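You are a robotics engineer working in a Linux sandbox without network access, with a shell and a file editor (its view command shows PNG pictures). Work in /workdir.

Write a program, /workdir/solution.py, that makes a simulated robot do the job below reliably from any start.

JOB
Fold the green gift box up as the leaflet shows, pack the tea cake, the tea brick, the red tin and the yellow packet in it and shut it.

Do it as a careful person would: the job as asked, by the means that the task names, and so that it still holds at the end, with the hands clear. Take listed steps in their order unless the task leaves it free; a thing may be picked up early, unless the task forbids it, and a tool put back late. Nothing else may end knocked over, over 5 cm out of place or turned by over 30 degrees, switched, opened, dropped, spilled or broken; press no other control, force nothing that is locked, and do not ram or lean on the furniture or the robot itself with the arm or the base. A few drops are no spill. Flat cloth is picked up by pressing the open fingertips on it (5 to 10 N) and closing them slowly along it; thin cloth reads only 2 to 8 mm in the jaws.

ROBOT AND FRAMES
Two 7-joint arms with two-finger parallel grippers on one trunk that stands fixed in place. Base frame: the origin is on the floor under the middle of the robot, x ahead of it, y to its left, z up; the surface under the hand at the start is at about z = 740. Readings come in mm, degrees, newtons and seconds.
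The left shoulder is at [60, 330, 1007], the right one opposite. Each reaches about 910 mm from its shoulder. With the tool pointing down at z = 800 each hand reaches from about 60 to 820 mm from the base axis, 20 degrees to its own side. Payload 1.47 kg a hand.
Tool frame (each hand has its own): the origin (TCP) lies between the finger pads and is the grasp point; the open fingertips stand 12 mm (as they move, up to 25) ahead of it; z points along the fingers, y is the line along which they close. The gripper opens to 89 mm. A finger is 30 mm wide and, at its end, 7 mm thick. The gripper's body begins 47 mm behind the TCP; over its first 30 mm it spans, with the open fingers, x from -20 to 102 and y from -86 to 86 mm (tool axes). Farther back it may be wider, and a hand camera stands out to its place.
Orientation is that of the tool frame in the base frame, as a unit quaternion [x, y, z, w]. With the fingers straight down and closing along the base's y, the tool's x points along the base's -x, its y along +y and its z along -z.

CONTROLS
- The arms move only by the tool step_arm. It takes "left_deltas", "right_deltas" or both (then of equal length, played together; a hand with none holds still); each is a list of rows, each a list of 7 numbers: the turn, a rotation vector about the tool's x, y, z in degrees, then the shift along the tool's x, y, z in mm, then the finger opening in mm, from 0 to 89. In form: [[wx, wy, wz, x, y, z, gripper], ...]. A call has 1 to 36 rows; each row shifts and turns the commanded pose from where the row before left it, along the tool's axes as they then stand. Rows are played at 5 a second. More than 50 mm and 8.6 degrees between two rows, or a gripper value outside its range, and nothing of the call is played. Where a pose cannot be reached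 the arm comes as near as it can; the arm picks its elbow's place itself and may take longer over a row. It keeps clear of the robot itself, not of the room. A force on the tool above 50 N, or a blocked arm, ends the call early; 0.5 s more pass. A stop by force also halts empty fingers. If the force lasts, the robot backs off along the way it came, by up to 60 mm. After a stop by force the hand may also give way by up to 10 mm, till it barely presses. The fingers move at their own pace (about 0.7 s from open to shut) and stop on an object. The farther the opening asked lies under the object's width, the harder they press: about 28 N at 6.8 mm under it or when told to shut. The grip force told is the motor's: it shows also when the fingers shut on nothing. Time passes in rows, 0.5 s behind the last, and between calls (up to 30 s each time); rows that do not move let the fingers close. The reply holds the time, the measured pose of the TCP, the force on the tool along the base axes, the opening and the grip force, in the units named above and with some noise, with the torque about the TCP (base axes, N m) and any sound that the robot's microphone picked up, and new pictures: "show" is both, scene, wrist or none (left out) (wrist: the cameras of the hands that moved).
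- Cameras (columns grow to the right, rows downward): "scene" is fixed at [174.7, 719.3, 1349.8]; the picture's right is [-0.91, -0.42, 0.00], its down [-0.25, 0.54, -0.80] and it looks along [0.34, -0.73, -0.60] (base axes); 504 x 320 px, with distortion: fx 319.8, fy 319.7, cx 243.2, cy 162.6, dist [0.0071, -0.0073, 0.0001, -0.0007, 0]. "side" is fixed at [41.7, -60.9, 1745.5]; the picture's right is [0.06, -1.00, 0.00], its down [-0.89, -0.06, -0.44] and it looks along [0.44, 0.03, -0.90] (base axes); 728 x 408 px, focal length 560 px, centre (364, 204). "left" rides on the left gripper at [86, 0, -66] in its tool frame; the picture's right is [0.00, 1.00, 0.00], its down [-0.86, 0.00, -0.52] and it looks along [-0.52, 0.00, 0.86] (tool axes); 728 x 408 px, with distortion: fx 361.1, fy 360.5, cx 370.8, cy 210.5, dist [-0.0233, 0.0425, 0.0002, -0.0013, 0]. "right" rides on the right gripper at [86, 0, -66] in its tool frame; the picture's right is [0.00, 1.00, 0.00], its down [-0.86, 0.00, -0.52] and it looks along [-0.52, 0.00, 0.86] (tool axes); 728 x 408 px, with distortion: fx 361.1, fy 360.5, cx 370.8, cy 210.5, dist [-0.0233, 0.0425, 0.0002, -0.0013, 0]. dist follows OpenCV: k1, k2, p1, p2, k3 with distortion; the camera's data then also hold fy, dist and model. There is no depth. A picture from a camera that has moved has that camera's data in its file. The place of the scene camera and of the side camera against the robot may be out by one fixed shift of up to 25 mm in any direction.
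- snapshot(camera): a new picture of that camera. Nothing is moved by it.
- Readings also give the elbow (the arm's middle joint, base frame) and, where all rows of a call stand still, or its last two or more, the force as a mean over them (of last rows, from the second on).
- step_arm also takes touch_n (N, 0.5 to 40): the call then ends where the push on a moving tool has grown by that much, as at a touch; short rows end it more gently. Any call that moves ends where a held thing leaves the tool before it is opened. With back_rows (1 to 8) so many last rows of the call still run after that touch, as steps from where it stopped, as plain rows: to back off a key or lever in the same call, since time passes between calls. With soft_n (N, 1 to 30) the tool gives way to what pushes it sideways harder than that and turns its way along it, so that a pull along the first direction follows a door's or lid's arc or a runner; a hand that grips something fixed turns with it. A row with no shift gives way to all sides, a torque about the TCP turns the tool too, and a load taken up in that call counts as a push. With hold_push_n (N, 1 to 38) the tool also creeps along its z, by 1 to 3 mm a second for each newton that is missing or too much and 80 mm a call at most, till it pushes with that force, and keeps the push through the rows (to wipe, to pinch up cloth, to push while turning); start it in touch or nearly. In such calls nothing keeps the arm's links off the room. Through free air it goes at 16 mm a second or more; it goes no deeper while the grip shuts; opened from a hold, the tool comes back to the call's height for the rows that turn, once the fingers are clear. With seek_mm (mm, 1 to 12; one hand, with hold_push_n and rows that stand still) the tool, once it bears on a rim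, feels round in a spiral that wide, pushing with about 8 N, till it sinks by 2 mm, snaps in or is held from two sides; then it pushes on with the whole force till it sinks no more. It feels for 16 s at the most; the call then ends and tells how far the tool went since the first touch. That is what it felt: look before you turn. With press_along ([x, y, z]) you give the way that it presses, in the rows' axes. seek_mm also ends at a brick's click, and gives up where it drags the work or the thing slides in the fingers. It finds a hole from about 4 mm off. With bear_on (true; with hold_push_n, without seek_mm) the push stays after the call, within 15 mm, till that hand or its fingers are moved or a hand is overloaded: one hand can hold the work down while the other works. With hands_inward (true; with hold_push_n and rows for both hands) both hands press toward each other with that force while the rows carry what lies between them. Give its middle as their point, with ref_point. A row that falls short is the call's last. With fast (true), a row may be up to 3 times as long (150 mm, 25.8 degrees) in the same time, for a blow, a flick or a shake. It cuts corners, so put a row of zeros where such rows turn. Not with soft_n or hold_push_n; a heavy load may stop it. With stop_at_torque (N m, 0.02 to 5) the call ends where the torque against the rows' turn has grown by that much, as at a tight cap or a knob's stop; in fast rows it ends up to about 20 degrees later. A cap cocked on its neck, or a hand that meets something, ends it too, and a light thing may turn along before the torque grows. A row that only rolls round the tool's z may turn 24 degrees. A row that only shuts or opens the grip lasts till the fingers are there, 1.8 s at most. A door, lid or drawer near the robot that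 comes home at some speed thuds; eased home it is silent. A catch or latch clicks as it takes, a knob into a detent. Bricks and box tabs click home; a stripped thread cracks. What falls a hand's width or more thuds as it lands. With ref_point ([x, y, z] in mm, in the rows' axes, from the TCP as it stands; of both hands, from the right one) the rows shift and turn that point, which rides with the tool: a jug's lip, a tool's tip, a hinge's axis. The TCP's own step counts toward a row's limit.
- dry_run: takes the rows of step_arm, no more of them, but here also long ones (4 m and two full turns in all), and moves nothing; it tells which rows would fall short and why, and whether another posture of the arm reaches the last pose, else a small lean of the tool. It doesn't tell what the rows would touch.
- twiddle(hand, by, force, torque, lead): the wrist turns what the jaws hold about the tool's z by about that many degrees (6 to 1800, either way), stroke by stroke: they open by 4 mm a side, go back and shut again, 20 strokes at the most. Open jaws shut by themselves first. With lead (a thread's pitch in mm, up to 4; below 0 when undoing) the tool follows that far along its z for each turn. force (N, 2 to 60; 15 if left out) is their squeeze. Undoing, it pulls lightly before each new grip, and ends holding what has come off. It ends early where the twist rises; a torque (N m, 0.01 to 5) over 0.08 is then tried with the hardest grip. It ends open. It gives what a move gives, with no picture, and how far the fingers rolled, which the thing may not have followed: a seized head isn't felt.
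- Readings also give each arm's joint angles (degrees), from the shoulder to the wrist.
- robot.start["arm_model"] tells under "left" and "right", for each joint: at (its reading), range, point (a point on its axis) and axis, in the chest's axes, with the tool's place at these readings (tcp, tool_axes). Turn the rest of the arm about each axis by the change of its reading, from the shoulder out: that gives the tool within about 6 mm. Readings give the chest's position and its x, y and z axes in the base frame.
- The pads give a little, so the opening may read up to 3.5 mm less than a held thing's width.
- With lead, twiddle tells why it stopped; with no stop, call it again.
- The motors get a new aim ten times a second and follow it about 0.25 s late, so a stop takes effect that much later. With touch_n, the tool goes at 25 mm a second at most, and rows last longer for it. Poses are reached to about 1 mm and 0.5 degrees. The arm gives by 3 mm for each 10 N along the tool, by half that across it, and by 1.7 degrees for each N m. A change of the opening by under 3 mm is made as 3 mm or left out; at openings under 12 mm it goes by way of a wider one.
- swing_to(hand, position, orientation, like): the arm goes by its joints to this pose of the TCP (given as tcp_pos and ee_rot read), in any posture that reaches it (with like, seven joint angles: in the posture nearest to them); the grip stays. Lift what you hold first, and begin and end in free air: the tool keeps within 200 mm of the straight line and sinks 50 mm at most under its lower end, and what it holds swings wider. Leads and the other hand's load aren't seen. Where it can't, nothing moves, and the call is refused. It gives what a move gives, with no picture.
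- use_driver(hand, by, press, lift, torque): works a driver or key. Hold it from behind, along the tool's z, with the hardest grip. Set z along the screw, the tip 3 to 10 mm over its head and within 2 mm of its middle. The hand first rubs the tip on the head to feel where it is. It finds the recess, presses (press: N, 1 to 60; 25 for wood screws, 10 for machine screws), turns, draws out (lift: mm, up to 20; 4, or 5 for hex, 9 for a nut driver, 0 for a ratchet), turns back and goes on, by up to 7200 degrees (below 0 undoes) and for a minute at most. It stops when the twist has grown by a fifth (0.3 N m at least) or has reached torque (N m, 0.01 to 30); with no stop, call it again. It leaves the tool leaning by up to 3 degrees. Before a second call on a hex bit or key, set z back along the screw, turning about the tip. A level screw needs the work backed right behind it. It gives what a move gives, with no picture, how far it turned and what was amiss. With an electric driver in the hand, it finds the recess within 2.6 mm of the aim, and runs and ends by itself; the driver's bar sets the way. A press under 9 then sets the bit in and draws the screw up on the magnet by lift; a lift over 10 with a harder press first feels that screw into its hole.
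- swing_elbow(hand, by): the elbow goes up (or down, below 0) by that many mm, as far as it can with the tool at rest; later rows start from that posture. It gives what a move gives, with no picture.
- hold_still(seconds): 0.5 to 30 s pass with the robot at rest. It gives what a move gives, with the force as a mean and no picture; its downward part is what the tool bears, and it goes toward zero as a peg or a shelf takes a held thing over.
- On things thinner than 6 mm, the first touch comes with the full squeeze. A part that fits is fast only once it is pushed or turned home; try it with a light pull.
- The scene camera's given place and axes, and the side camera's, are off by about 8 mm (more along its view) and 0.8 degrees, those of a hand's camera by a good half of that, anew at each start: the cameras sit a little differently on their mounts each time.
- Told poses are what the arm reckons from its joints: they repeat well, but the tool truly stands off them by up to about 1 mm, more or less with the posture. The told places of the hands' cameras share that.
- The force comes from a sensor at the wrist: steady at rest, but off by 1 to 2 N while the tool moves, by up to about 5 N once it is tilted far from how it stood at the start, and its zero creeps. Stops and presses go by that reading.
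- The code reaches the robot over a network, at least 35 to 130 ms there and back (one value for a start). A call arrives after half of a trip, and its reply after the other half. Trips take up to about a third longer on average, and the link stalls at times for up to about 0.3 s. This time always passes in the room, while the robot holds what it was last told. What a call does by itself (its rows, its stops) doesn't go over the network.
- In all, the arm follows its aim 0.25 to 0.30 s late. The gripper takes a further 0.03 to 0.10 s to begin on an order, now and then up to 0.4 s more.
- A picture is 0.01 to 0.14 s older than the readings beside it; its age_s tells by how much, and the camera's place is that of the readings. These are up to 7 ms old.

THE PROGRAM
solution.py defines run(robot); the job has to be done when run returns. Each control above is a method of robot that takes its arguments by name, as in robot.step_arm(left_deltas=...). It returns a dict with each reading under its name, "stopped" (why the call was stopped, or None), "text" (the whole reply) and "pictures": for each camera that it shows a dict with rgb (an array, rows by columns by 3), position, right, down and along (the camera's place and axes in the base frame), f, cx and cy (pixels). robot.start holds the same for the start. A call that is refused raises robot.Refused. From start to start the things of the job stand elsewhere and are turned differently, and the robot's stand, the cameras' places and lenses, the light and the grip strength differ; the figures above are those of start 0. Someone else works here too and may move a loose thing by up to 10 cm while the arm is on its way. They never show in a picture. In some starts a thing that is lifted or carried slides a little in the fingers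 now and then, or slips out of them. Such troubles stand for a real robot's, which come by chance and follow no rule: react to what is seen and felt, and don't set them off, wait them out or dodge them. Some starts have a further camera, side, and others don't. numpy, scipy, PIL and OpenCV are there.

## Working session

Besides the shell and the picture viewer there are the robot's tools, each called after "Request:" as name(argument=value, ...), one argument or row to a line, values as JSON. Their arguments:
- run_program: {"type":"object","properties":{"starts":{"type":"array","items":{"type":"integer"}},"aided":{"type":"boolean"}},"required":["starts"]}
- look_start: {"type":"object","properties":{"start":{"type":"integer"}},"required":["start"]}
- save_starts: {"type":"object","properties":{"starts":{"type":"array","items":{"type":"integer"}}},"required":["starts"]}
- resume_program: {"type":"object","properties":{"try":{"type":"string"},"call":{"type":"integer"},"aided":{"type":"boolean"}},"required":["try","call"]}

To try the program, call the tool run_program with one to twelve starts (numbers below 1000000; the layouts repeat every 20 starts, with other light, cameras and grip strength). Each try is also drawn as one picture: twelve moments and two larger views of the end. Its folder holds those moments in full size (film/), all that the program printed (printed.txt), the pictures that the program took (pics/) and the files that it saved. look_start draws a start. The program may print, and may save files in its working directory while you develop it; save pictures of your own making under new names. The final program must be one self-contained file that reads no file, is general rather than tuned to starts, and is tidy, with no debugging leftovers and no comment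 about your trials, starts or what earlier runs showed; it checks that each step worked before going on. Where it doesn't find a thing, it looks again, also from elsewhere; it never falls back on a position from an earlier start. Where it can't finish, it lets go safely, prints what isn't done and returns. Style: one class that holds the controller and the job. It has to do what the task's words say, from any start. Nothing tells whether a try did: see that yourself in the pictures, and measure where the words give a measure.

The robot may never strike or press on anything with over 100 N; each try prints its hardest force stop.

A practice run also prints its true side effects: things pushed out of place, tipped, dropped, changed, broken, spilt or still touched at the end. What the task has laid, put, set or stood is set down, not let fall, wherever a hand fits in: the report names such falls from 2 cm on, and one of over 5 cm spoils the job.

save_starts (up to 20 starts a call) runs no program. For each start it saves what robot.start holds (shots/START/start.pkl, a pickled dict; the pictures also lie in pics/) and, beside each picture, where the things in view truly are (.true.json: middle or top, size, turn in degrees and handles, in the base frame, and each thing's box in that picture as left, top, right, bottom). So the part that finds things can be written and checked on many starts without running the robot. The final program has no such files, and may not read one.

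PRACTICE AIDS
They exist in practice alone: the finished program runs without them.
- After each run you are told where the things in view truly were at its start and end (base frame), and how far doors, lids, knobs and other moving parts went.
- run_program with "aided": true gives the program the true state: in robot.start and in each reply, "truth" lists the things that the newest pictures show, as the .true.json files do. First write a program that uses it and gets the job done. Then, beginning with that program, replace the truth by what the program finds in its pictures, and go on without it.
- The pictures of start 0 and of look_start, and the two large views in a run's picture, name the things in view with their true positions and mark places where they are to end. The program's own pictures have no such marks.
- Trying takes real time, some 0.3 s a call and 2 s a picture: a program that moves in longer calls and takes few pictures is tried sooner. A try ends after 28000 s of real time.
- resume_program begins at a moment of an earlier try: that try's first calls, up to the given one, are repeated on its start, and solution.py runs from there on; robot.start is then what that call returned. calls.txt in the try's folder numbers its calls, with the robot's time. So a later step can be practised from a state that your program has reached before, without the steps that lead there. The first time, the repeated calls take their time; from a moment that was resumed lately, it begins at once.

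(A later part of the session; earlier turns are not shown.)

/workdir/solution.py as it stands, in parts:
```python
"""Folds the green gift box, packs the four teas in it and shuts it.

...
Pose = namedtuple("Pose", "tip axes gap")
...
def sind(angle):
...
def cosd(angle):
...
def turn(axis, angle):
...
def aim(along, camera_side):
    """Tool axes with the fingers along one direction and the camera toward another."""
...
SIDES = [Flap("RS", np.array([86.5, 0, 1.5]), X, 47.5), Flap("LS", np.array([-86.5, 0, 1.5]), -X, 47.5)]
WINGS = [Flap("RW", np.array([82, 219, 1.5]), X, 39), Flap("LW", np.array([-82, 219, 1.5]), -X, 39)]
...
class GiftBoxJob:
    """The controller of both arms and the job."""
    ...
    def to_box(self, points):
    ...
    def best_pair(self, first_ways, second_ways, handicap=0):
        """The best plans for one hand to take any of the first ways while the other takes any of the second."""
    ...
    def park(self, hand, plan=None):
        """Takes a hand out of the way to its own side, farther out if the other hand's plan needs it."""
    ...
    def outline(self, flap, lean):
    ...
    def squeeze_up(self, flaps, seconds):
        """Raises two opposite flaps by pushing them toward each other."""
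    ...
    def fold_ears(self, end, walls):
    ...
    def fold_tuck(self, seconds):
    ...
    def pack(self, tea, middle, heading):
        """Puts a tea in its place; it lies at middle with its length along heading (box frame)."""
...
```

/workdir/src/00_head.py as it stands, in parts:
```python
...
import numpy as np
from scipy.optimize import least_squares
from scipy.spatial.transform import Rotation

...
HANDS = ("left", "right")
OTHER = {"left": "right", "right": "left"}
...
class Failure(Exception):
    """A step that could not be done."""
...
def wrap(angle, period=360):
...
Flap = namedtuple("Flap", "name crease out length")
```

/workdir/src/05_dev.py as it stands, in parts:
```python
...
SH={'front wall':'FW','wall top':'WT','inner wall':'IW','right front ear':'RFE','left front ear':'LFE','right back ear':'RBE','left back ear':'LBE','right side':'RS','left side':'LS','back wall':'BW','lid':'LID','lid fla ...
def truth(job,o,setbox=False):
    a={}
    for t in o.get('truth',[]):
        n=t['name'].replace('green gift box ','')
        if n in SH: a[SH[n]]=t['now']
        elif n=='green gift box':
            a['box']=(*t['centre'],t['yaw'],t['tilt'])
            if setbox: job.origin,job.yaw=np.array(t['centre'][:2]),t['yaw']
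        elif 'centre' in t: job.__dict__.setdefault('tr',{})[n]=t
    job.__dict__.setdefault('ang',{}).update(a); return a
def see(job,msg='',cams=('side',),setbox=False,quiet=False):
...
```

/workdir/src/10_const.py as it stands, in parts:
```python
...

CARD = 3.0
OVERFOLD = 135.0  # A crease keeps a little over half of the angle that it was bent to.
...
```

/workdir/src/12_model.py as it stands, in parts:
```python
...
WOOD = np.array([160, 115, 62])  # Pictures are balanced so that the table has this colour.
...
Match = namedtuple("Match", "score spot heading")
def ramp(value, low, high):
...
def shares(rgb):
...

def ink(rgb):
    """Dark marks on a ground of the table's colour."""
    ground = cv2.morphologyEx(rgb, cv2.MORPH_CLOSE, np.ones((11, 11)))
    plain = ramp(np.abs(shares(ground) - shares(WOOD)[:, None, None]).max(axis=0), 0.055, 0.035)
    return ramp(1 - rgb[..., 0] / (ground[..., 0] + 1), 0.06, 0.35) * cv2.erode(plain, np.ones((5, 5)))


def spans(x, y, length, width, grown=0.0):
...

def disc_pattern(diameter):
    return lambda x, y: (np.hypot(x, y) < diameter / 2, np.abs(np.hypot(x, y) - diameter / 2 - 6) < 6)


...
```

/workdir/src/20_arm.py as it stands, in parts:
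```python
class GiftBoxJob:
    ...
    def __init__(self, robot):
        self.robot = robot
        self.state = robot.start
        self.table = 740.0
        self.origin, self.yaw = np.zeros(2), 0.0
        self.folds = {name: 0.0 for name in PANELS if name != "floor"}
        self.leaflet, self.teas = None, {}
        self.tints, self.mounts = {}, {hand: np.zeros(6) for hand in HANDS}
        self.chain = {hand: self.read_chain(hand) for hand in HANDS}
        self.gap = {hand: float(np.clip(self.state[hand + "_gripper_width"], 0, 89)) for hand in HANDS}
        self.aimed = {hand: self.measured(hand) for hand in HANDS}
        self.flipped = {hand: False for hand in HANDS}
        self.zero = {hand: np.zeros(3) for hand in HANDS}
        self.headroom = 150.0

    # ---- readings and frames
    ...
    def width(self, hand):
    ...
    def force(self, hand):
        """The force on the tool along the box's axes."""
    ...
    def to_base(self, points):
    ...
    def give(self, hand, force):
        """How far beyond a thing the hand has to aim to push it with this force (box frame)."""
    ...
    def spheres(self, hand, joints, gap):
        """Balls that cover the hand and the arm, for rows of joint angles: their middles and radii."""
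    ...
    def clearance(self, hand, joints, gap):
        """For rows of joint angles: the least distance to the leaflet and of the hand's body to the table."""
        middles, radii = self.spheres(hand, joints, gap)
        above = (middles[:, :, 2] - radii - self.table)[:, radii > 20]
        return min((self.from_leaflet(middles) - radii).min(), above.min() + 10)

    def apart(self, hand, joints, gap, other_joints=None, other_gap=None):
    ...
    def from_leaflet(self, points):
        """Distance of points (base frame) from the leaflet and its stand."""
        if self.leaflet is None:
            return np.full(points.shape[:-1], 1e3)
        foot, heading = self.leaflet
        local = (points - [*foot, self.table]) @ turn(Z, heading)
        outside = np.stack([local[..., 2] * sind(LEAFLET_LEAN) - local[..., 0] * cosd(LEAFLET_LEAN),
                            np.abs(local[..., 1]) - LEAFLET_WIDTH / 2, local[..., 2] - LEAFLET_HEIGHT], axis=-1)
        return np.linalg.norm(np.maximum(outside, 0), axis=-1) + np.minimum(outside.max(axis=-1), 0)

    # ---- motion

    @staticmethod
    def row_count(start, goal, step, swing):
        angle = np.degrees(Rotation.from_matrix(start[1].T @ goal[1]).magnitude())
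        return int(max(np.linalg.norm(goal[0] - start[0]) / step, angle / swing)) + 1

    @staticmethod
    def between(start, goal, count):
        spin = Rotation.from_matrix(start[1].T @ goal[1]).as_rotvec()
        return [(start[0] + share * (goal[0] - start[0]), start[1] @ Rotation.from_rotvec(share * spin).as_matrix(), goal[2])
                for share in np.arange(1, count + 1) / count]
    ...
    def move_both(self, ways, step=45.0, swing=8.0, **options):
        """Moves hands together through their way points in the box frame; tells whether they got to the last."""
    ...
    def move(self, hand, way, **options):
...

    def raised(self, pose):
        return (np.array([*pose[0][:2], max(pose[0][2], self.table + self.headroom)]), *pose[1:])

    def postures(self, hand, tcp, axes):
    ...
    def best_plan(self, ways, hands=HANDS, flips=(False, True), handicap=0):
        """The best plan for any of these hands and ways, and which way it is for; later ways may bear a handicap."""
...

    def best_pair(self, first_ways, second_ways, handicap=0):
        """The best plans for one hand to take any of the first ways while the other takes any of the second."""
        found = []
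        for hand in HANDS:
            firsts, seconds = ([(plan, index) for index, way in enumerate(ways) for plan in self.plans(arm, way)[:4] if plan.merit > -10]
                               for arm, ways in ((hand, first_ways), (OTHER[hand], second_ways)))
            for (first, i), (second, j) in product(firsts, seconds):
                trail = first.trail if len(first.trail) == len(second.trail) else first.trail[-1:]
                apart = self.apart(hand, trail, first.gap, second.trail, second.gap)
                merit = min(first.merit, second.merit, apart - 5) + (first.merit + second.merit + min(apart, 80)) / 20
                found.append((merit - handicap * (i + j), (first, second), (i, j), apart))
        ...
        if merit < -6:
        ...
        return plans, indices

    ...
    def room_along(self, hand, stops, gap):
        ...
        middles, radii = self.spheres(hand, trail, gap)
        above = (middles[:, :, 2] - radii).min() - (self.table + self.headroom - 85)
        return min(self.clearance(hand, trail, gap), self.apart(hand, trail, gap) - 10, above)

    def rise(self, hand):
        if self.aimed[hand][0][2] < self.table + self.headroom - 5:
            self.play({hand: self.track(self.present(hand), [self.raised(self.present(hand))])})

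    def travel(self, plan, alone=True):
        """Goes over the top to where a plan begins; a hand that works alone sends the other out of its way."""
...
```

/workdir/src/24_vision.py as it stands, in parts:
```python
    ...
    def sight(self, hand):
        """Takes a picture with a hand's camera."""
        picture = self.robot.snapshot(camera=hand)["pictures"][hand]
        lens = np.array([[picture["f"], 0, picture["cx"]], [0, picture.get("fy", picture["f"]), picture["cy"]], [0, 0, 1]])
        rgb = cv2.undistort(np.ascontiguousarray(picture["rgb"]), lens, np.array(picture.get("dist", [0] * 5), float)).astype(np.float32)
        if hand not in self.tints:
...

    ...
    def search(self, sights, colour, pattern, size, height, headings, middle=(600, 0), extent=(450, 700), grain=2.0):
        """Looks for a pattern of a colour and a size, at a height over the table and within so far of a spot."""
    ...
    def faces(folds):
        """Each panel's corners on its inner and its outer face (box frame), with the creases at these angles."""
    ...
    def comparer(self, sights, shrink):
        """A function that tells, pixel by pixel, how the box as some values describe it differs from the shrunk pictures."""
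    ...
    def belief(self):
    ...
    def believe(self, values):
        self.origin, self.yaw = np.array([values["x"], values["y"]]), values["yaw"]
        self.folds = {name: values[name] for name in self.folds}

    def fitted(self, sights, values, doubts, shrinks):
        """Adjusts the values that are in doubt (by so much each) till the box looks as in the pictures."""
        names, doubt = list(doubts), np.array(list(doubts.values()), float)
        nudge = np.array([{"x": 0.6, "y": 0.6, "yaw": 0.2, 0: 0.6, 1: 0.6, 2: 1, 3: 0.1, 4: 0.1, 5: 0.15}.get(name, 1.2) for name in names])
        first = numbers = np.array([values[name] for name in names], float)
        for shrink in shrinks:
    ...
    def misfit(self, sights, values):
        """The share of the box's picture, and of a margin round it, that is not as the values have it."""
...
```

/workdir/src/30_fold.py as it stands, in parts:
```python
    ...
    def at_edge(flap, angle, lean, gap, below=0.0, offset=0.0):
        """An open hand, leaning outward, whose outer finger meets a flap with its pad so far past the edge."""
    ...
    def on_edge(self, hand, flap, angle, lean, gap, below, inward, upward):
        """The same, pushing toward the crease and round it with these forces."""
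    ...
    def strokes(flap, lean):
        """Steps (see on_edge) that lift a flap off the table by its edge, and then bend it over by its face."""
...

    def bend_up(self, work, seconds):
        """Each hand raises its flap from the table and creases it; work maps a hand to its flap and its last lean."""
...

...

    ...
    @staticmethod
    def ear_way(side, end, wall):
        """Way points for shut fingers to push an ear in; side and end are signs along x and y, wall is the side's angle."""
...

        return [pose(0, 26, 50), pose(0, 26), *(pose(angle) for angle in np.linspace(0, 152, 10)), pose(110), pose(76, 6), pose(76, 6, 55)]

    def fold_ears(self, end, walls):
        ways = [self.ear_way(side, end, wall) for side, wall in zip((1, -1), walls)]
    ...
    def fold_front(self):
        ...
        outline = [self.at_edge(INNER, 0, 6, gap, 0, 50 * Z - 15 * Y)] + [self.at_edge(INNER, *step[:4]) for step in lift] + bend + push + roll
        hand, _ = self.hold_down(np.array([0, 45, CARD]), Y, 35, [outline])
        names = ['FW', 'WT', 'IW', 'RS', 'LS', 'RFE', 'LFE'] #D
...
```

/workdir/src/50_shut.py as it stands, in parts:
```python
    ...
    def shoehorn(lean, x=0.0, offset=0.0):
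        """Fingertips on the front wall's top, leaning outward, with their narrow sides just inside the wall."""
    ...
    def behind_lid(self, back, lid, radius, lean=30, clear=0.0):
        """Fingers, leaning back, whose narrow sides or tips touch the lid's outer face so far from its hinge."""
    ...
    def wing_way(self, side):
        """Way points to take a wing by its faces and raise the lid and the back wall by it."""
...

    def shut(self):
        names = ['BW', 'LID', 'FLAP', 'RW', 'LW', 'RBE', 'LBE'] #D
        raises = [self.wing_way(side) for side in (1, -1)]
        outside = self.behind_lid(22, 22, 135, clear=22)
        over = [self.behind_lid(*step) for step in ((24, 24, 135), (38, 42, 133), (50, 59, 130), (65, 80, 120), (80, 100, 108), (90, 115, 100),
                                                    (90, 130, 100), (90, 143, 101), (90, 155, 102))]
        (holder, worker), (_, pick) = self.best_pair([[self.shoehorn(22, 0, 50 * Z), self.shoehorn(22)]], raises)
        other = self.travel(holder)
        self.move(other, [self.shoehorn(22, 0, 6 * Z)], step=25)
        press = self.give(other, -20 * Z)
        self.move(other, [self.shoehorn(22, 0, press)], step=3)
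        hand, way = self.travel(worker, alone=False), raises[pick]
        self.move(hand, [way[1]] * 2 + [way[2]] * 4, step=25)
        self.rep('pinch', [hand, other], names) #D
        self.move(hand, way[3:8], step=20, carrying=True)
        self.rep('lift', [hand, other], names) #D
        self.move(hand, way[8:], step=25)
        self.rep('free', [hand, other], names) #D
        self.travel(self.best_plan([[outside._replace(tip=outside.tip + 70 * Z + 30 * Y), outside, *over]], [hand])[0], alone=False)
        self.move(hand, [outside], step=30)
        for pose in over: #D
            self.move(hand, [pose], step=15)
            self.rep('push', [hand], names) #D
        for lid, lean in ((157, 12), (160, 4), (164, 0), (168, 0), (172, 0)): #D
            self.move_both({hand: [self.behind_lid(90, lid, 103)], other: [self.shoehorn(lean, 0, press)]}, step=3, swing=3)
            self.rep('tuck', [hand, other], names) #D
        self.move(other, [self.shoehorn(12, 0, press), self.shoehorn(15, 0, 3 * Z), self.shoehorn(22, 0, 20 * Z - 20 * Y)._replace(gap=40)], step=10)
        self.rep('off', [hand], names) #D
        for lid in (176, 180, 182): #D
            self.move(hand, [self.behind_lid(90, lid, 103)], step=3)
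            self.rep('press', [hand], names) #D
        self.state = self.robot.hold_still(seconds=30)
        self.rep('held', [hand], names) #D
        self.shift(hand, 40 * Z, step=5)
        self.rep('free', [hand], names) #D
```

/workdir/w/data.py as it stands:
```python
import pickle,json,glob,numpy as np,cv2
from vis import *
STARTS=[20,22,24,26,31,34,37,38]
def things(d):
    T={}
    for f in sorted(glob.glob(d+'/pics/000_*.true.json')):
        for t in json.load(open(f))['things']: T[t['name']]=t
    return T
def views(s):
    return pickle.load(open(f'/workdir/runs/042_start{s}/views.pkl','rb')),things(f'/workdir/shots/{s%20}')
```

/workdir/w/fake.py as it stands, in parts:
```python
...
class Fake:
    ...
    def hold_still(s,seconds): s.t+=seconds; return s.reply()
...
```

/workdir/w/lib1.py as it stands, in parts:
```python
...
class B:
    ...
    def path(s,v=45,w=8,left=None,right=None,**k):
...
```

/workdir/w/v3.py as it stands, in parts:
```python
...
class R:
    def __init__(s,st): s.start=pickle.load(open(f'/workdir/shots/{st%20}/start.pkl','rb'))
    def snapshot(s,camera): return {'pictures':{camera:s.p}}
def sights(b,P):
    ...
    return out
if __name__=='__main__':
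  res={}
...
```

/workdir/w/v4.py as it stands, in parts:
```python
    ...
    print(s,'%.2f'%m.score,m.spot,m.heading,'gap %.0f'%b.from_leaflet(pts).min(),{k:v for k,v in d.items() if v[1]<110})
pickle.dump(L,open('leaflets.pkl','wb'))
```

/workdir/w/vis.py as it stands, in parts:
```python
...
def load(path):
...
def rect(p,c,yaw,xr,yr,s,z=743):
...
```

```bash
cd /workdir/w && cat > r1.py <<'E'
import sys; sys.path.insert(0,'/workdir')
import solution as S, fake, time, pickle, numpy as np
from data import things
L=pickle.load(open('leaflets.pkl','rb'))
out=[]
def log(*a,**k):
    if a[0].startswith('pair'): out.append(a[0][5:]+(str(a[1][1:4]).replace(' ','') if a[1] else ''))
    elif a[0]=='plan': out.append('p'+a[2])
S.log=log; S.GiftBoxJob.rep=lambda *a:0; S.print=lambda *a,**k:0
for i in map(int,sys.argv[1:]):
    r=fake.Fake(S,i); b=S.GiftBoxJob(r); T=things(f'/workdir/shots/{i}'); t=T['green gift box']; b.origin,b.yaw=np.array(t['centre'][:2]),t['yaw']; b.leaflet=L[i]
    steps=[('sides',lambda:b.squeeze_up(S.SIDES,1)),('be',lambda:b.fold_ears(1,(80,80))),('fe',lambda:b.fold_ears(-1,(80,80))),('front',b.fold_front),
      ('wings',lambda:b.squeeze_up(S.WINGS,1)),('tuck',lambda:b.fold_tuck(1)),
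      ('pack',lambda:[b.pack(tea,b.to_box(T[tea.name]['centre'])[:2],T[tea.name]['yaw']-b.yaw) for tea in S.TEAS]),('shut',b.shut)]
    line=[]; t0=time.time()
    for n,f in steps:
        out.clear(); r.issues.clear()
        for h in S.HANDS: b.park(h)
        try: f()
        except S.Failure: out.append('FAIL')
        line.append(n+' '+' '.join(out)+('!%d'%len(r.issues) if r.issues else ''))
    print(i,' | '.join(line),'%.0fs'%(time.time()-t0),flush=True)
E
(python3 r1.py 0 1 2 3 4 5 6 7 8 9 > o1.txt 2>&1 &  python3 r1.py 10 11 12 13 14 15 16 17 18 19 > o2.txt 2>&1; wait); cat o1.txt o2.txt
```

```text
0 sides 17(24,16,29) | be 27(24,23,64) | fe 22(24,18,64) | front 27(24,25,37) | wings 7(19,13,10) | tuck 25(23,24,39) | pack p25 p24 p24 p24 | shut 31(25,24,107) p24 25s
1 sides -69(24,10,-62) FAIL | be 25(22,22,64) | fe 28(24,25,64) | front 27(24,25,37) | wings 25(24,23,35) | tuck 26(23,24,39) | pack p24 p24 p25 p24 | shut 30(23,24,107) p24 21s
2 sides 26(24,24,29) | be 26(23,24,30) | fe 26(25,22,64) | front 25(25,23,37) | wings -63(24,24,-58) FAIL | tuck 26(24,24,39) | pack p25 p24 p22 p25 | shut 30(24,25,64) p25 23s
3 sides 5(24,3,11) | be 27(24,24,64) | fe 26(24,22,64) | front 27(24,25,37) | wings 18(24,23,22) | tuck 26(23,24,39) | pack p25 p25 p23 p23 | shut 31(25,24,107) p24 24s
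4 sides -99 FAIL | be -99 FAIL | fe 25(22,22,64) | front 27(24,25,37) | wings -99 FAIL | tuck 26(24,24,39) | pack p25 p24 p24 p24 | shut 30(25,24,73) FAIL 16s
5 sides -60(24,-3,-54) FAIL | be -99 FAIL | fe -99 FAIL | front 24(22,23,37) | wings 8(24,5,18) | tuck 26(23,24,39) | pack p24 p25 p25 p25 | shut 30(23,24,107) p24 19s
6 sides 25(24,23,29) | be 11(9,24,30) | fe 7(24,4,64) | front 9(24,8,37) | wings 17(15,24,35) | tuck 27(24,25,39) | pack p25 p23 p19 p11 | shut 18(13,24,64) p24 25s
7 sides -63(24,24,-58) FAIL | be 26(24,22,64) | fe 28(24,25,64) | front 27(24,25,37) | wings 13(24,11,18) | tuck 26(23,23,39) | pack p25 p24 p25 p24 | shut 27(24,21,73) p24 22s
8 sides 24(24,22,29) | be 26(23,22,64) | fe 28(24,24,64) | front 27(24,25,37) | wings -99 FAIL | tuck 26(24,24,39) | pack p25 p25 p24 p25 | shut 31(25,24,107) p24 19s
9 sides -42(24,24,-38) FAIL | be 26(23,22,64) | fe 28(24,24,64) | front 27(24,25,37) | wings 18(24,17,35) | tuck 26(23,24,39) | pack p25 p24 p25 p25 | shut 31(24,24,107) p24 22s
10 sides -37(24,24,-33) FAIL | be 21(22,18,64) | fe 28(24,25,64) | front 27(24,25,37) | wings -33(24,24,-29) FAIL | tuck 26(24,24,39) | pack p24 p24 p25 p25 | shut 30(24,24,73) p24 21s
11 sides -99 FAIL | be -99 FAIL | fe 15(22,12,64) | front 27(24,24,37) | wings -99 FAIL | tuck 26(24,24,39) | pack p25 p25 p22 p25 | shut 30(24,24,64) p25 16s
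12 sides 18(24,17,22) | be 10(24,7,64) | fe 25(24,21,64) | front 27(24,25,37) | wings -99 FAIL | tuck 26(24,24,39) | pack p25 p24 p24 p25 | shut 30(24,24,64) p24 22s
13 sides 17(21,24,21) | be 26(23,22,64) | fe 12(24,9,64) | front 25(24,23,37) | wings 25(24,23,35) | tuck 24(24,22,39) | pack p25 p24 p17 p7 | shut 30(23,24,107) p21 24s
14 sides 26(24,24,29) | be 26(23,23,64) | fe 26(22,25,64) | front 26(23,24,37) | wings 26(24,24,35) | tuck 9(23,7,39) | pack p21 p25 p25 p24 | shut 17(24,11,73) FAIL 24s
15 sides -99 FAIL | be 26(22,22,64) | fe 28(24,25,64) | front 27(24,25,37) | wings -80(24,23,-74) FAIL | tuck 26(24,24,39) | pack p24 p24 p25 FAIL | shut 30(24,24,73) p25 18s
16 sides 13(24,18,18) | be -99 FAIL | fe 27(23,24,64) | front 27(24,25,37) | wings -99 FAIL | tuck 26(24,24,39) | pack p25 p25 p24 p25 | shut 30(24,24,64) p24 19s
17 sides 12(13,11,29) | be 27(24,23,64) | fe 22(24,19,64) | front 27(24,25,37) | wings 20(24,18,35) | tuck 26(24,24,39) | pack p25 p25 p11 p24 | shut 30(24,24,103) p18 26s
18 sides 26(24,24,29) | be 25(23,24,30) | fe 27(24,23,64) | front 21(24,19,37) | wings -84(24,24,-78) FAIL | tuck 24(22,24,39) | pack p23 p24 p24 p24 | shut 29(24,24,64) p24 24s
19 sides 25(24,23,29)!6 | be 26(23,24,30)!2 | fe 27(24,23,64) | front 22(25,20,37) | wings -43(-7,24,-37) FAIL | tuck 26(24,24,39) | pack p24 p18 p22 p24 | shut 30(24,24,73) p25 24s
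```

```bash
cd /workdir/w && cat > v5.py <<'E'
from v3 import *
L=pickle.load(open('leaflets.pkl','rb')); tiles=[]; E={}
def woodness(rgb): return ramp(np.abs(shares(rgb)-shares(WOOD)[:,None,None]).max(axis=0),0.055,0.035)
def edge(x,y): return spans(x-15,y,30,1000),spans(x+15,y,30,1000)
for s in range(20):
    b=GiftBoxJob(R(s)); S=b.robot.start; b.robot.p=S['pictures']['side']; v=b.sight('left'); v.clear[:]=1
    m=b.search([v],woodness,edge,510,0,range(-14,15,1),(300,0),(250,500),4); E[s]=(m.spot,m.heading)
    print(s,'%.2f'%m.score,round(m.spot[0]+m.spot[1]*np.tan(np.radians(m.heading))),m.heading,end=' | ')
    im=rect(S['pictures']['side'],(0,0),0,(100,1000),(-750,750),.25,740)[::-1,::-1].copy()
    for x in range(200,1000,200): cv2.line(im,(0,int((1000-x)/4)),(8,int((1000-x)/4)),(255,255,0),1)
    cv2.putText(im,str(s),(12,18),0,.6,(0,255,255),2); tiles.append(im)
cv2.imwrite('a.png',np.vstack([np.hstack(tiles[k:k+4]) for k in range(0,20,4)])[:,:,::-1]); pickle.dump(E,open('edges.pkl','wb'))
E
python3 v5.py
```

```text
0 0.58 178 0.0 | 1 0.46 178 0.0 | 2 0.50 186 0.0 | 3 0.58 170 0.0 | 4 0.59 178 0.0 | 5 0.59 186 0.0 | 6 0.77 186 0.0 | 7 0.32 257 -1.0 | 8 0.61 170 0.0 | 9 0.52 194 -1.0 | 10 0.45 190 0.0 | 11 0.50 182 0.0 | 12 0.69 166 0.0 | 13 0.72 162 0.0 | 14 0.69 186 0.0 | 15 0.96 346 0.0 | 16 0.39 286 0.0 | 17 0.54 138 0.0 | 18 0.49 298 0.0 | 19 0.84 170 0.0 | 
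```

View /workdir/w/a.png

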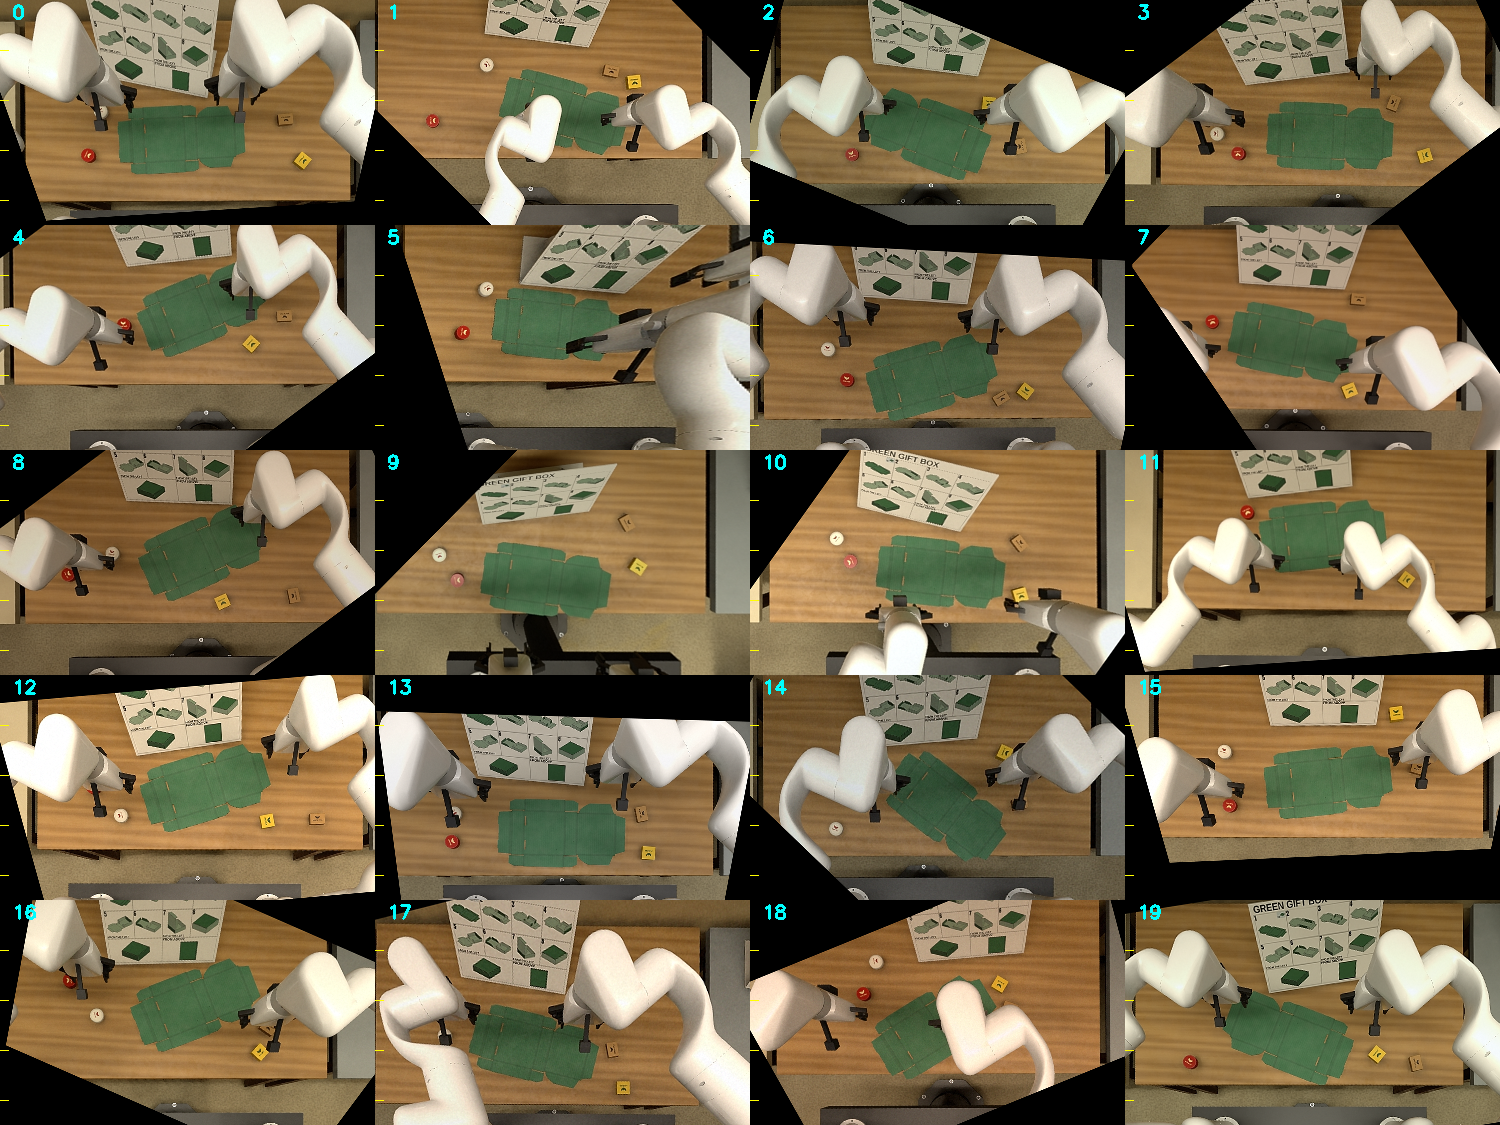

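```bash
cd /workdir/w && cat > r2.py <<'E'
import sys; sys.path.insert(0,'/workdir')
import solution as S, fake, time, pickle, numpy as np
out=[]
S.log=lambda *a,**k: out.append(a[0][5:]) if a[0].startswith('pair') else 0
r=fake.Fake(S,0); b=S.GiftBoxJob(r)
for h in S.HANDS: b.park(h)
for x in map(int,sys.argv[1:]):
    for y in (0,50,100,150):
        out.clear()
        for dev in (-40,-25,-10,0,10,25,40):
            b.origin,b.yaw=np.array([x,y]),180+dev
            try: b.best_pair(*([b.outline(f,l) for l in (18,8,28)] for f in S.SIDES),handicap=1)
            except S.Failure: pass
        print(x,'%3d'%y,*['%4s'%o for o in out],flush=True)
E
(python3 r2.py 370 410 450 > o1.txt 2>&1 &  python3 r2.py 490 530 > o2.txt 2>&1; wait); cat o1.txt o2.txt
```

```text
370   0   22   24   25    8   25   24   22
370  50   16   18   22   18   22   25   25
370 100   10   11   14   25   25   25   25
370 150    6    5   25   25   25   25   25
410   0   25   26   18    6   18   25   25
410  50   22   22   23   14   19   25   25
410 100   17   16   19   13   25   25   25
410 150   13   11   21   25   25   25   25
450   0   25   26   12    1   12   25   25
450  50   25   25   20    9   14   25   25
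450 100   23   22   24    8   22   25   25
450 150   20   18   15   25   25   25   25
490   0   25   26    8   -5    8   25   25
490  50   25   26   14    4    9   25   25
490 100   25   25   13  -25   17   25   25
490 150   25   14  -47  -32   24   25   25
530   0   25   26    3  -18    3   25   25
530  50   25   26  -48   -4    2   23   25
530 100   25    9  -53  -33   10   18   25
530 150   20  -78  -61  -41   17   25   25
```

```bash
cd /workdir/w && cat > r3.py <<'E'
import sys; sys.path.insert(0,'/workdir')
import solution as S, fake, time, pickle, numpy as np
from solution import *
out=[]
S.log=lambda *a,**k: out.append(int(a[0][5:])) if a[0].startswith('pair') else 0
r=fake.Fake(S,0); b=S.GiftBoxJob(r)
for h in S.HANDS: b.park(h)
kind=sys.argv[1]
F,hy,wy=(SIDES,55,45) if kind=='s' else (WINGS,52,24)
for x in (410,450,490,530):
    for y in (0,80,160):
        row=[]
        for dev in (-20,0,20):
            b.yaw=180+dev; b.origin=np.array([x,y])-(turn(Z,b.yaw)@[0,F[0].crease[1],0])[:2]; res=[]
            for f in F:
                out.clear()
                for e in (1,-1):
                    away=e*Y; spot=np.array([0,f.crease[1]+e*hy,3])
                    H=[[Pose(spot+(15*sind(l)+lift)*Z,aim(-cosd(l)*Z-sind(l)*away,away),60) for lift in (60,0)] for l in (15,30)]
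                    try: b.best_pair(H,[b.outline(f._replace(crease=f.crease-wy*away),l) for l in (18,6)],handicap=1)
                    except S.Failure: pass
                res.append(max(out))
            row.append('%3d/%3d'%tuple(res))
        print(kind,x,'%3d'%y,*row,sep='   ',flush=True)
E
(python3 r3.py s > o1.txt 2>&1 &  python3 r3.py w > o2.txt 2>&1; wait); paste o1.txt o2.txt
```

```text
s   410     0    24/ 27    22/ 27    24/ 27	w   410     0    25/ 26     8/ 26    25/ 26
s   410    80    22/ 27    22/ 27    26/ 26	w   410    80    18/ 26    21/ 26    25/ 25
s   410   160    22/ 26    26/ 27    23/ 27	w   410   160    12/ 25    25/ 26    22/ 26
s   450     0    27/ 27    22/ 27    27/ 27	w   450     0    25/ 26    17/ 26    26/ 26
s   450    80    24/ 27    26/ 27    27/ 27	w   450    80    24/ 26    25/ 26    26/ 26
s   450   160    22/ 27    26/ 27    27/ 27	w   450   160    19/ 26    25/ 26    26/ 26
s   490     0    27/ 27    24/ 27    27/ 27	w   490     0    26/ 26    25/ 26    26/ 26
s   490    80    27/ 27    27/ 27    27/ 26	w   490    80    26/ 26    25/ 26    26/ 25
s   490   160    26/ 27    27/ 27    27/ 27	w   490   160    25/ 26    25/ 26    26/ 25
s   530     0    27/ 27    26/ 27    27/ 26	w   530     0    26/ 25    26/ 26    26/ 25
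s   530    80    27/ 27    27/ 27    27/ 27	w   530    80    26/ 26    26/ 26    26/ 25
s   530   160    27/ 27    27/ 27    27/ 27	w   530   160    26/ 26    26/ 26    26/ 25
```

```bash
cd /workdir && cp -r src bak/src_042 && python3 - <<'E'
s=open('src/10_const.py').read()
i=s.index('CARD = 3.0')
s=s[:i].rstrip()+'''

CARD, WALL, LID = 3.0, 50.0, 153.0
OVERFOLD = 135.0  # A crease keeps a little over half of the angle that it was bent to.
SIDES = [Flap("right side", np.array([86.5, 0, 1.5]), X, 47.5), Flap("left side", np.array([-86.5, 0, 1.5]), -X, 47.5)]
WINGS = [Flap("right wing", np.array([82, 219, 1.5]), X, 39), Flap("left wing", np.array([-82, 219, 1.5]), -X, 39)]
FRONT = Flap("front", np.array([0, -81.6, 1.5]), -Y, 100)
INNER = Flap("inner", np.array([0, -135, 2]), -Y, 46.5)
TUCK = Flap("tuck", np.array([0, 281.5, 1.5]), Y, 40)
'''
open('src/10_const.py','w').write(s)

s=open('src/12_model.py').read()
i=s.index('def disc_pattern'); 
s=s[:i]+'''def edge_pattern(x, y):
    """The table's front edge."""
    return spans(x - 12, y, 24, 1000), spans(x + 12, y, 24, 1000)


def rim_pattern(tea):
    def pattern(x, y):
        beyond = np.maximum(np.abs(x) - tea.length / 2, np.abs(y) - tea.width / 2) if tea.symmetry else np.hypot(x, y) - tea.width / 2
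        return np.abs(beyond + 3.5) < 3.5, np.abs(beyond - 3.5) < 3.5
    return pattern


def brick_pattern(x, y):
    """The brick has the table's colour: what shows there are its emblem, its lettering and its shaded rim."""
    marks = (np.hypot(x / 8, (y - 4) / 4.5) < 1) | spans(x, y + 9.5, 36, 5) | (spans(x, y, 58, 42, 1.5) & ~spans(x, y, 58, 42))
    return marks, spans(x, y, 58, 42) & ~marks


# A tea: its size (the width goes between the fingers), by what turn it is the same (0: any), its place in the box, its colour.
Tea = namedtuple("Tea", "name width length height symmetry place colour")
TEAS = [Tea("tea cake", 56, 56, 20, 0, (-36, -27), whiteness), Tea("tea brick", 42, 58, 19, 180, (38, -26), woodness),
        Tea("red tin", 53, 53, 21, 0, (36, 36), redness), Tea("yellow packet", 50, 50, 21, 90, (-37, 36), yellowness)]
'''
s=s.replace('''def ink(rgb):
    """Dark marks on a ground of the table's colour."""
    ground = cv2.morphologyEx(rgb, cv2.MORPH_CLOSE, np.ones((11, 11)))
    plain = ramp(np.abs(shares(ground) - shares(WOOD)[:, None, None]).max(axis=0), 0.055, 0.035)
    return ramp(1 - rgb[..., 0] / (ground[..., 0] + 1), 0.06, 0.35) * cv2.erode(plain, np.ones((5, 5)))
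''','''def woodness(rgb):
    return ramp(np.abs(shares(rgb) - shares(WOOD)[:, None, None]).max(axis=0), 0.055, 0.035)


def ink(rgb):
    """Dark marks on a ground of the table's colour."""
    ground = cv2.morphologyEx(rgb, cv2.MORPH_CLOSE, np.ones((13, 13)))
    return ramp(1 - rgb[..., 0] / (ground[..., 0] + 1), 0.06, 0.35) * cv2.erode(woodness(ground), np.ones((5, 5)))
''')
open('src/12_model.py','w').write(s)

s=open('src/20_arm.py').read()
s=s.replace("""        self.leaflet, self.teas = None, {}
""","""        self.leaflet, self.table_edge, self.teas = None, 0.0, {}
""").replace("""        self.headroom = 150.0
""","""        self.corners = np.zeros((1, 3))
""")
s=s.replace('''        """For rows of joint angles: the least distance to the leaflet and of the hand's body to the table."""
        middles, radii = self.spheres(hand, joints, gap)
        above = (middles[:, :, 2] - radii - self.table)[:, radii > 20]
        return min((self.from_leaflet(middles) - radii).min(), above.min() + 10)
''','''        """For rows of joint angles: the least distance to the leaflet, and of the hand's body to the table, the box and the teas."""
        middles, radii = self.spheres(hand, joints, gap)
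        body, bulk = middles[:, radii > 20], radii[radii > 20] - 10
        things = np.vstack([self.to_base(self.corners), *([*seen.spot, self.table + 28] for seen in self.teas.values())])
        return min((self.from_leaflet(middles) - radii).min(), (body[..., 2] - self.table - bulk).min(),
                   (np.linalg.norm(body[:, :8, None] - things, axis=3) - bulk[:8, None]).min())
''')
s=s.replace('''        foot, heading = self.leaflet
        local = (points - [*foot, self.table]) @ turn(Z, heading)''','''        local = (points - [*self.leaflet.spot, self.table]) @ turn(Z, self.leaflet.heading)''')
s=s.replace('''    def raised(self, pose):
        return (np.array([*pose[0][:2], max(pose[0][2], self.table + self.headroom)]), *pose[1:])
''','''    def headroom(self):
        """The height at which the TCP passes over everything but the leaflet."""
        return self.table + max(150, self.corners[:, 2].max() + 60)

    def raised(self, pose):
        return (np.array([*pose[0][:2], max(pose[0][2], self.headroom())]), *pose[1:])
''').replace("(self.table + self.headroom - 85)","(self.headroom() - 85)").replace("self.table + self.headroom - 5","self.headroom() - 5")
i=s.index('    def best_pair'); j=s.index('    @staticmethod\n    def resting')
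s=s[:i]+'''    def best_pair(self, choices):
        """The best plans for both hands to work together, and their ways.

        A choice holds ways for one hand and ways for the other, each under a label; earlier ones are preferred.
        """
        found = []
        for (rank, (first_ways, second_ways)), hand in product(enumerate(choices), HANDS):
            if any(entry[0] > 22 - 3 * rank for entry in found):
                break
            firsts, seconds = ([(plan, index, label) for index, (label, way) in enumerate(ways) for plan in self.plans(arm, way)[:4]
                                if plan.merit > -10] for arm, ways in ((hand, first_ways), (OTHER[hand], second_ways)))
            for (first, i, first_label), (second, j, second_label) in product(firsts, seconds):
                trail = first.trail if len(first.trail) == len(second.trail) else first.trail[-1:]
                apart = self.apart(hand, trail, first.gap, second.trail, second.gap)
                merit = min(first.merit, second.merit, apart - 5) + (first.merit + second.merit + min(apart, 80)) / 20
                found.append((merit - i - j - 3 * rank, (first, second), (first_label, second_label), (round(apart), rank, i, j)))
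        merit, plans, labels, info = max(found, key=lambda entry: entry[0], default=(-99, None, None, 0))
        log("pair %.0f" % merit, plans and (plans[0].hand, round(plans[0].merit), round(plans[1].merit), *info)) #D
        if merit < -12:
            raise Failure("the arms don't reach the places for the next step together")
        return plans, labels

'''+s[j:]
open('src/20_arm.py','w').write(s)

s=open('src/24_vision.py').read()
s=s.replace('''        self.folds = {name: values[name] for name in self.folds}
''','''        self.folds = {name: values[name] for name in self.folds}
        self.corners = np.vstack([np.linspace(inner, np.roll(inner, 1, axis=0), 4, endpoint=False).reshape(-1, 3)
                                  for inner, _ in self.faces(self.folds)])

    def expect(self, folds):
        self.believe({**self.belief(), **folds})
''')
open('src/24_vision.py','w').write(s)
E
cat > src/25_see.py <<'E'

    # ---- looking

    def view(self, hand, target, roll=0.0, sideways=25.0, distance=350.0):
        """Brings a hand's camera over a spot on the table (base frame); the hand is rolled and leans to its own side."""
        side, ways = 1 if hand == "left" else -1, []
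        for forward in (-8, 0, 10, 20, 30):
            axes = turn(Z, -self.yaw) @ turn(X, -side * sideways) @ turn(Y, -forward) @ aim(-Z, turn(Z, side * roll) @ -X)
            ways.append([Pose(self.to_box([*target, self.table]) + axes @ [0.23 * distance, 0, -distance], axes, 89)])
        self.travel(self.best_plan(ways, [hand], [False], handicap=2)[0])

    def overview(self, x, y):
        """Pictures from high over the table, so far ahead and so far to either side."""
        for hand, side in zip(HANDS, (1, -1)):
            self.view(hand, (x, side * y), 0, 0, 400)
        return [self.sight(hand) for hand in HANDS]

    def box_middle(self):
        return self.to_base((self.corners.min(axis=0) + self.corners.max(axis=0)) / 2)[:2]

    def box_sights(self, roll=0.0):
        for hand in HANDS:
            self.view(hand, self.box_middle(), roll)
        return [self.sight(hand) for hand in HANDS]

    def note_leaflet(self, sights):
        seen = self.search(sights, whiteness, leaflet_pattern, 290, CARD, range(-40, 41, 2), (750, 0), (400, 600), 4)
        if seen.score > (0.7 if self.leaflet else 0.4):
            self.leaflet = seen

    def survey(self):
        """Finds the blank, the leaflet, the table's edge and height and the teas, and learns how the cameras sit."""
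        for x, y in OVERVIEWS:
            sights = self.overview(x, y)
            blank = self.search(sights, greenness, blank_pattern, 380, CARD, range(0, 360, 5), grain=5)
            if blank.score < 0.5:
                continue
            self.expect({"x": blank.spot[0], "y": blank.spot[1], "yaw": blank.heading})
            for hand, roll in product(HANDS, (-70, 70)):
                self.view(hand, self.box_middle(), roll, 10)
                sights.append(self.sight(hand))
            self.note_leaflet(sights)
            self.feel_table()
            if self.calibrate(sights):
                self.note_leaflet(sights)
                self.table_edge = self.search(sights, woodness, edge_pattern, 510, 0, [0], (300, 0), (250, 500), 4).spot[0]
                for tea in TEAS:
                    self.spot_tea(tea, sights)
                log("survey", self.table, self.table_edge, self.leaflet, self.mounts) #D
                return self.look()
        raise Failure("the flat gift box was not found")

    def feel_table(self):
        hand, over = self.stand_over(np.array([0, 0, CARD]))
        if self.move(hand, [over._replace(tip=over.tip - 55 * Z)], step=3, touch_n=4):
            raise Failure("the table was not felt")
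        self.table += self.pose(hand, aimed=False).tip[2] - CARD - over.tip[2] + 33
        self.let_go(hand)

    def calibrate(self, sights):
        """Learns each camera's mount from its pictures of the flat blank; tells whether they all agree."""
        turned = self.to_base([0, 136, 0])
        for start in (self.belief(), {**self.belief(), "x": turned[0], "y": turned[1], "yaw": self.yaw + 180}):
            misfits = []
            for hand in HANDS:
                own = [sight for sight in sights if sight.hand == hand]
                start = self.fitted(own, {**start, **dict.fromkeys(MOUNT_DOUBT, 0)}, {**PLACE_DOUBT, **MOUNT_DOUBT}, (8, 4, 2, 1))
                self.mounts[hand] = np.array([start[i] for i in MOUNT_DOUBT])
                misfits.append(self.misfit(own, start))
            log("calibrate %.4f %.4f" % tuple(misfits)) #D
            if max(misfits) < 0.01:
                self.believe(start)
                return True
        return False

    def look(self, *creases):
        """Measures where the box stands and how far its creases are bent; those named may be far from what is expected."""
        for roll in (0, 50, -40):
            sights = self.box_sights(roll)
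            values = self.fitted(sights, self.belief(), PLACE_DOUBT, (8, 4))
            for _ in range(2):
                compare = self.comparer(sights, 2)
                for name in creases:
                    values[name] = min(range(0, 121, 5), key=lambda angle: (compare({**values, name: angle}) ** 2).sum()
                                       + abs(angle - self.folds[name]) / 40)
                values = self.fitted(sights, values, {**PLACE_DOUBT, **dict.fromkeys(creases, 10)}, (2,))
            values = self.fitted(sights, values, {**PLACE_DOUBT, **{name: 3 for name in self.folds if values[name] > 0}}, (1,))
            self.compare_truth("look", sights, values) #D
            if self.misfit(sights, values) < 0.04:
                self.believe(values)
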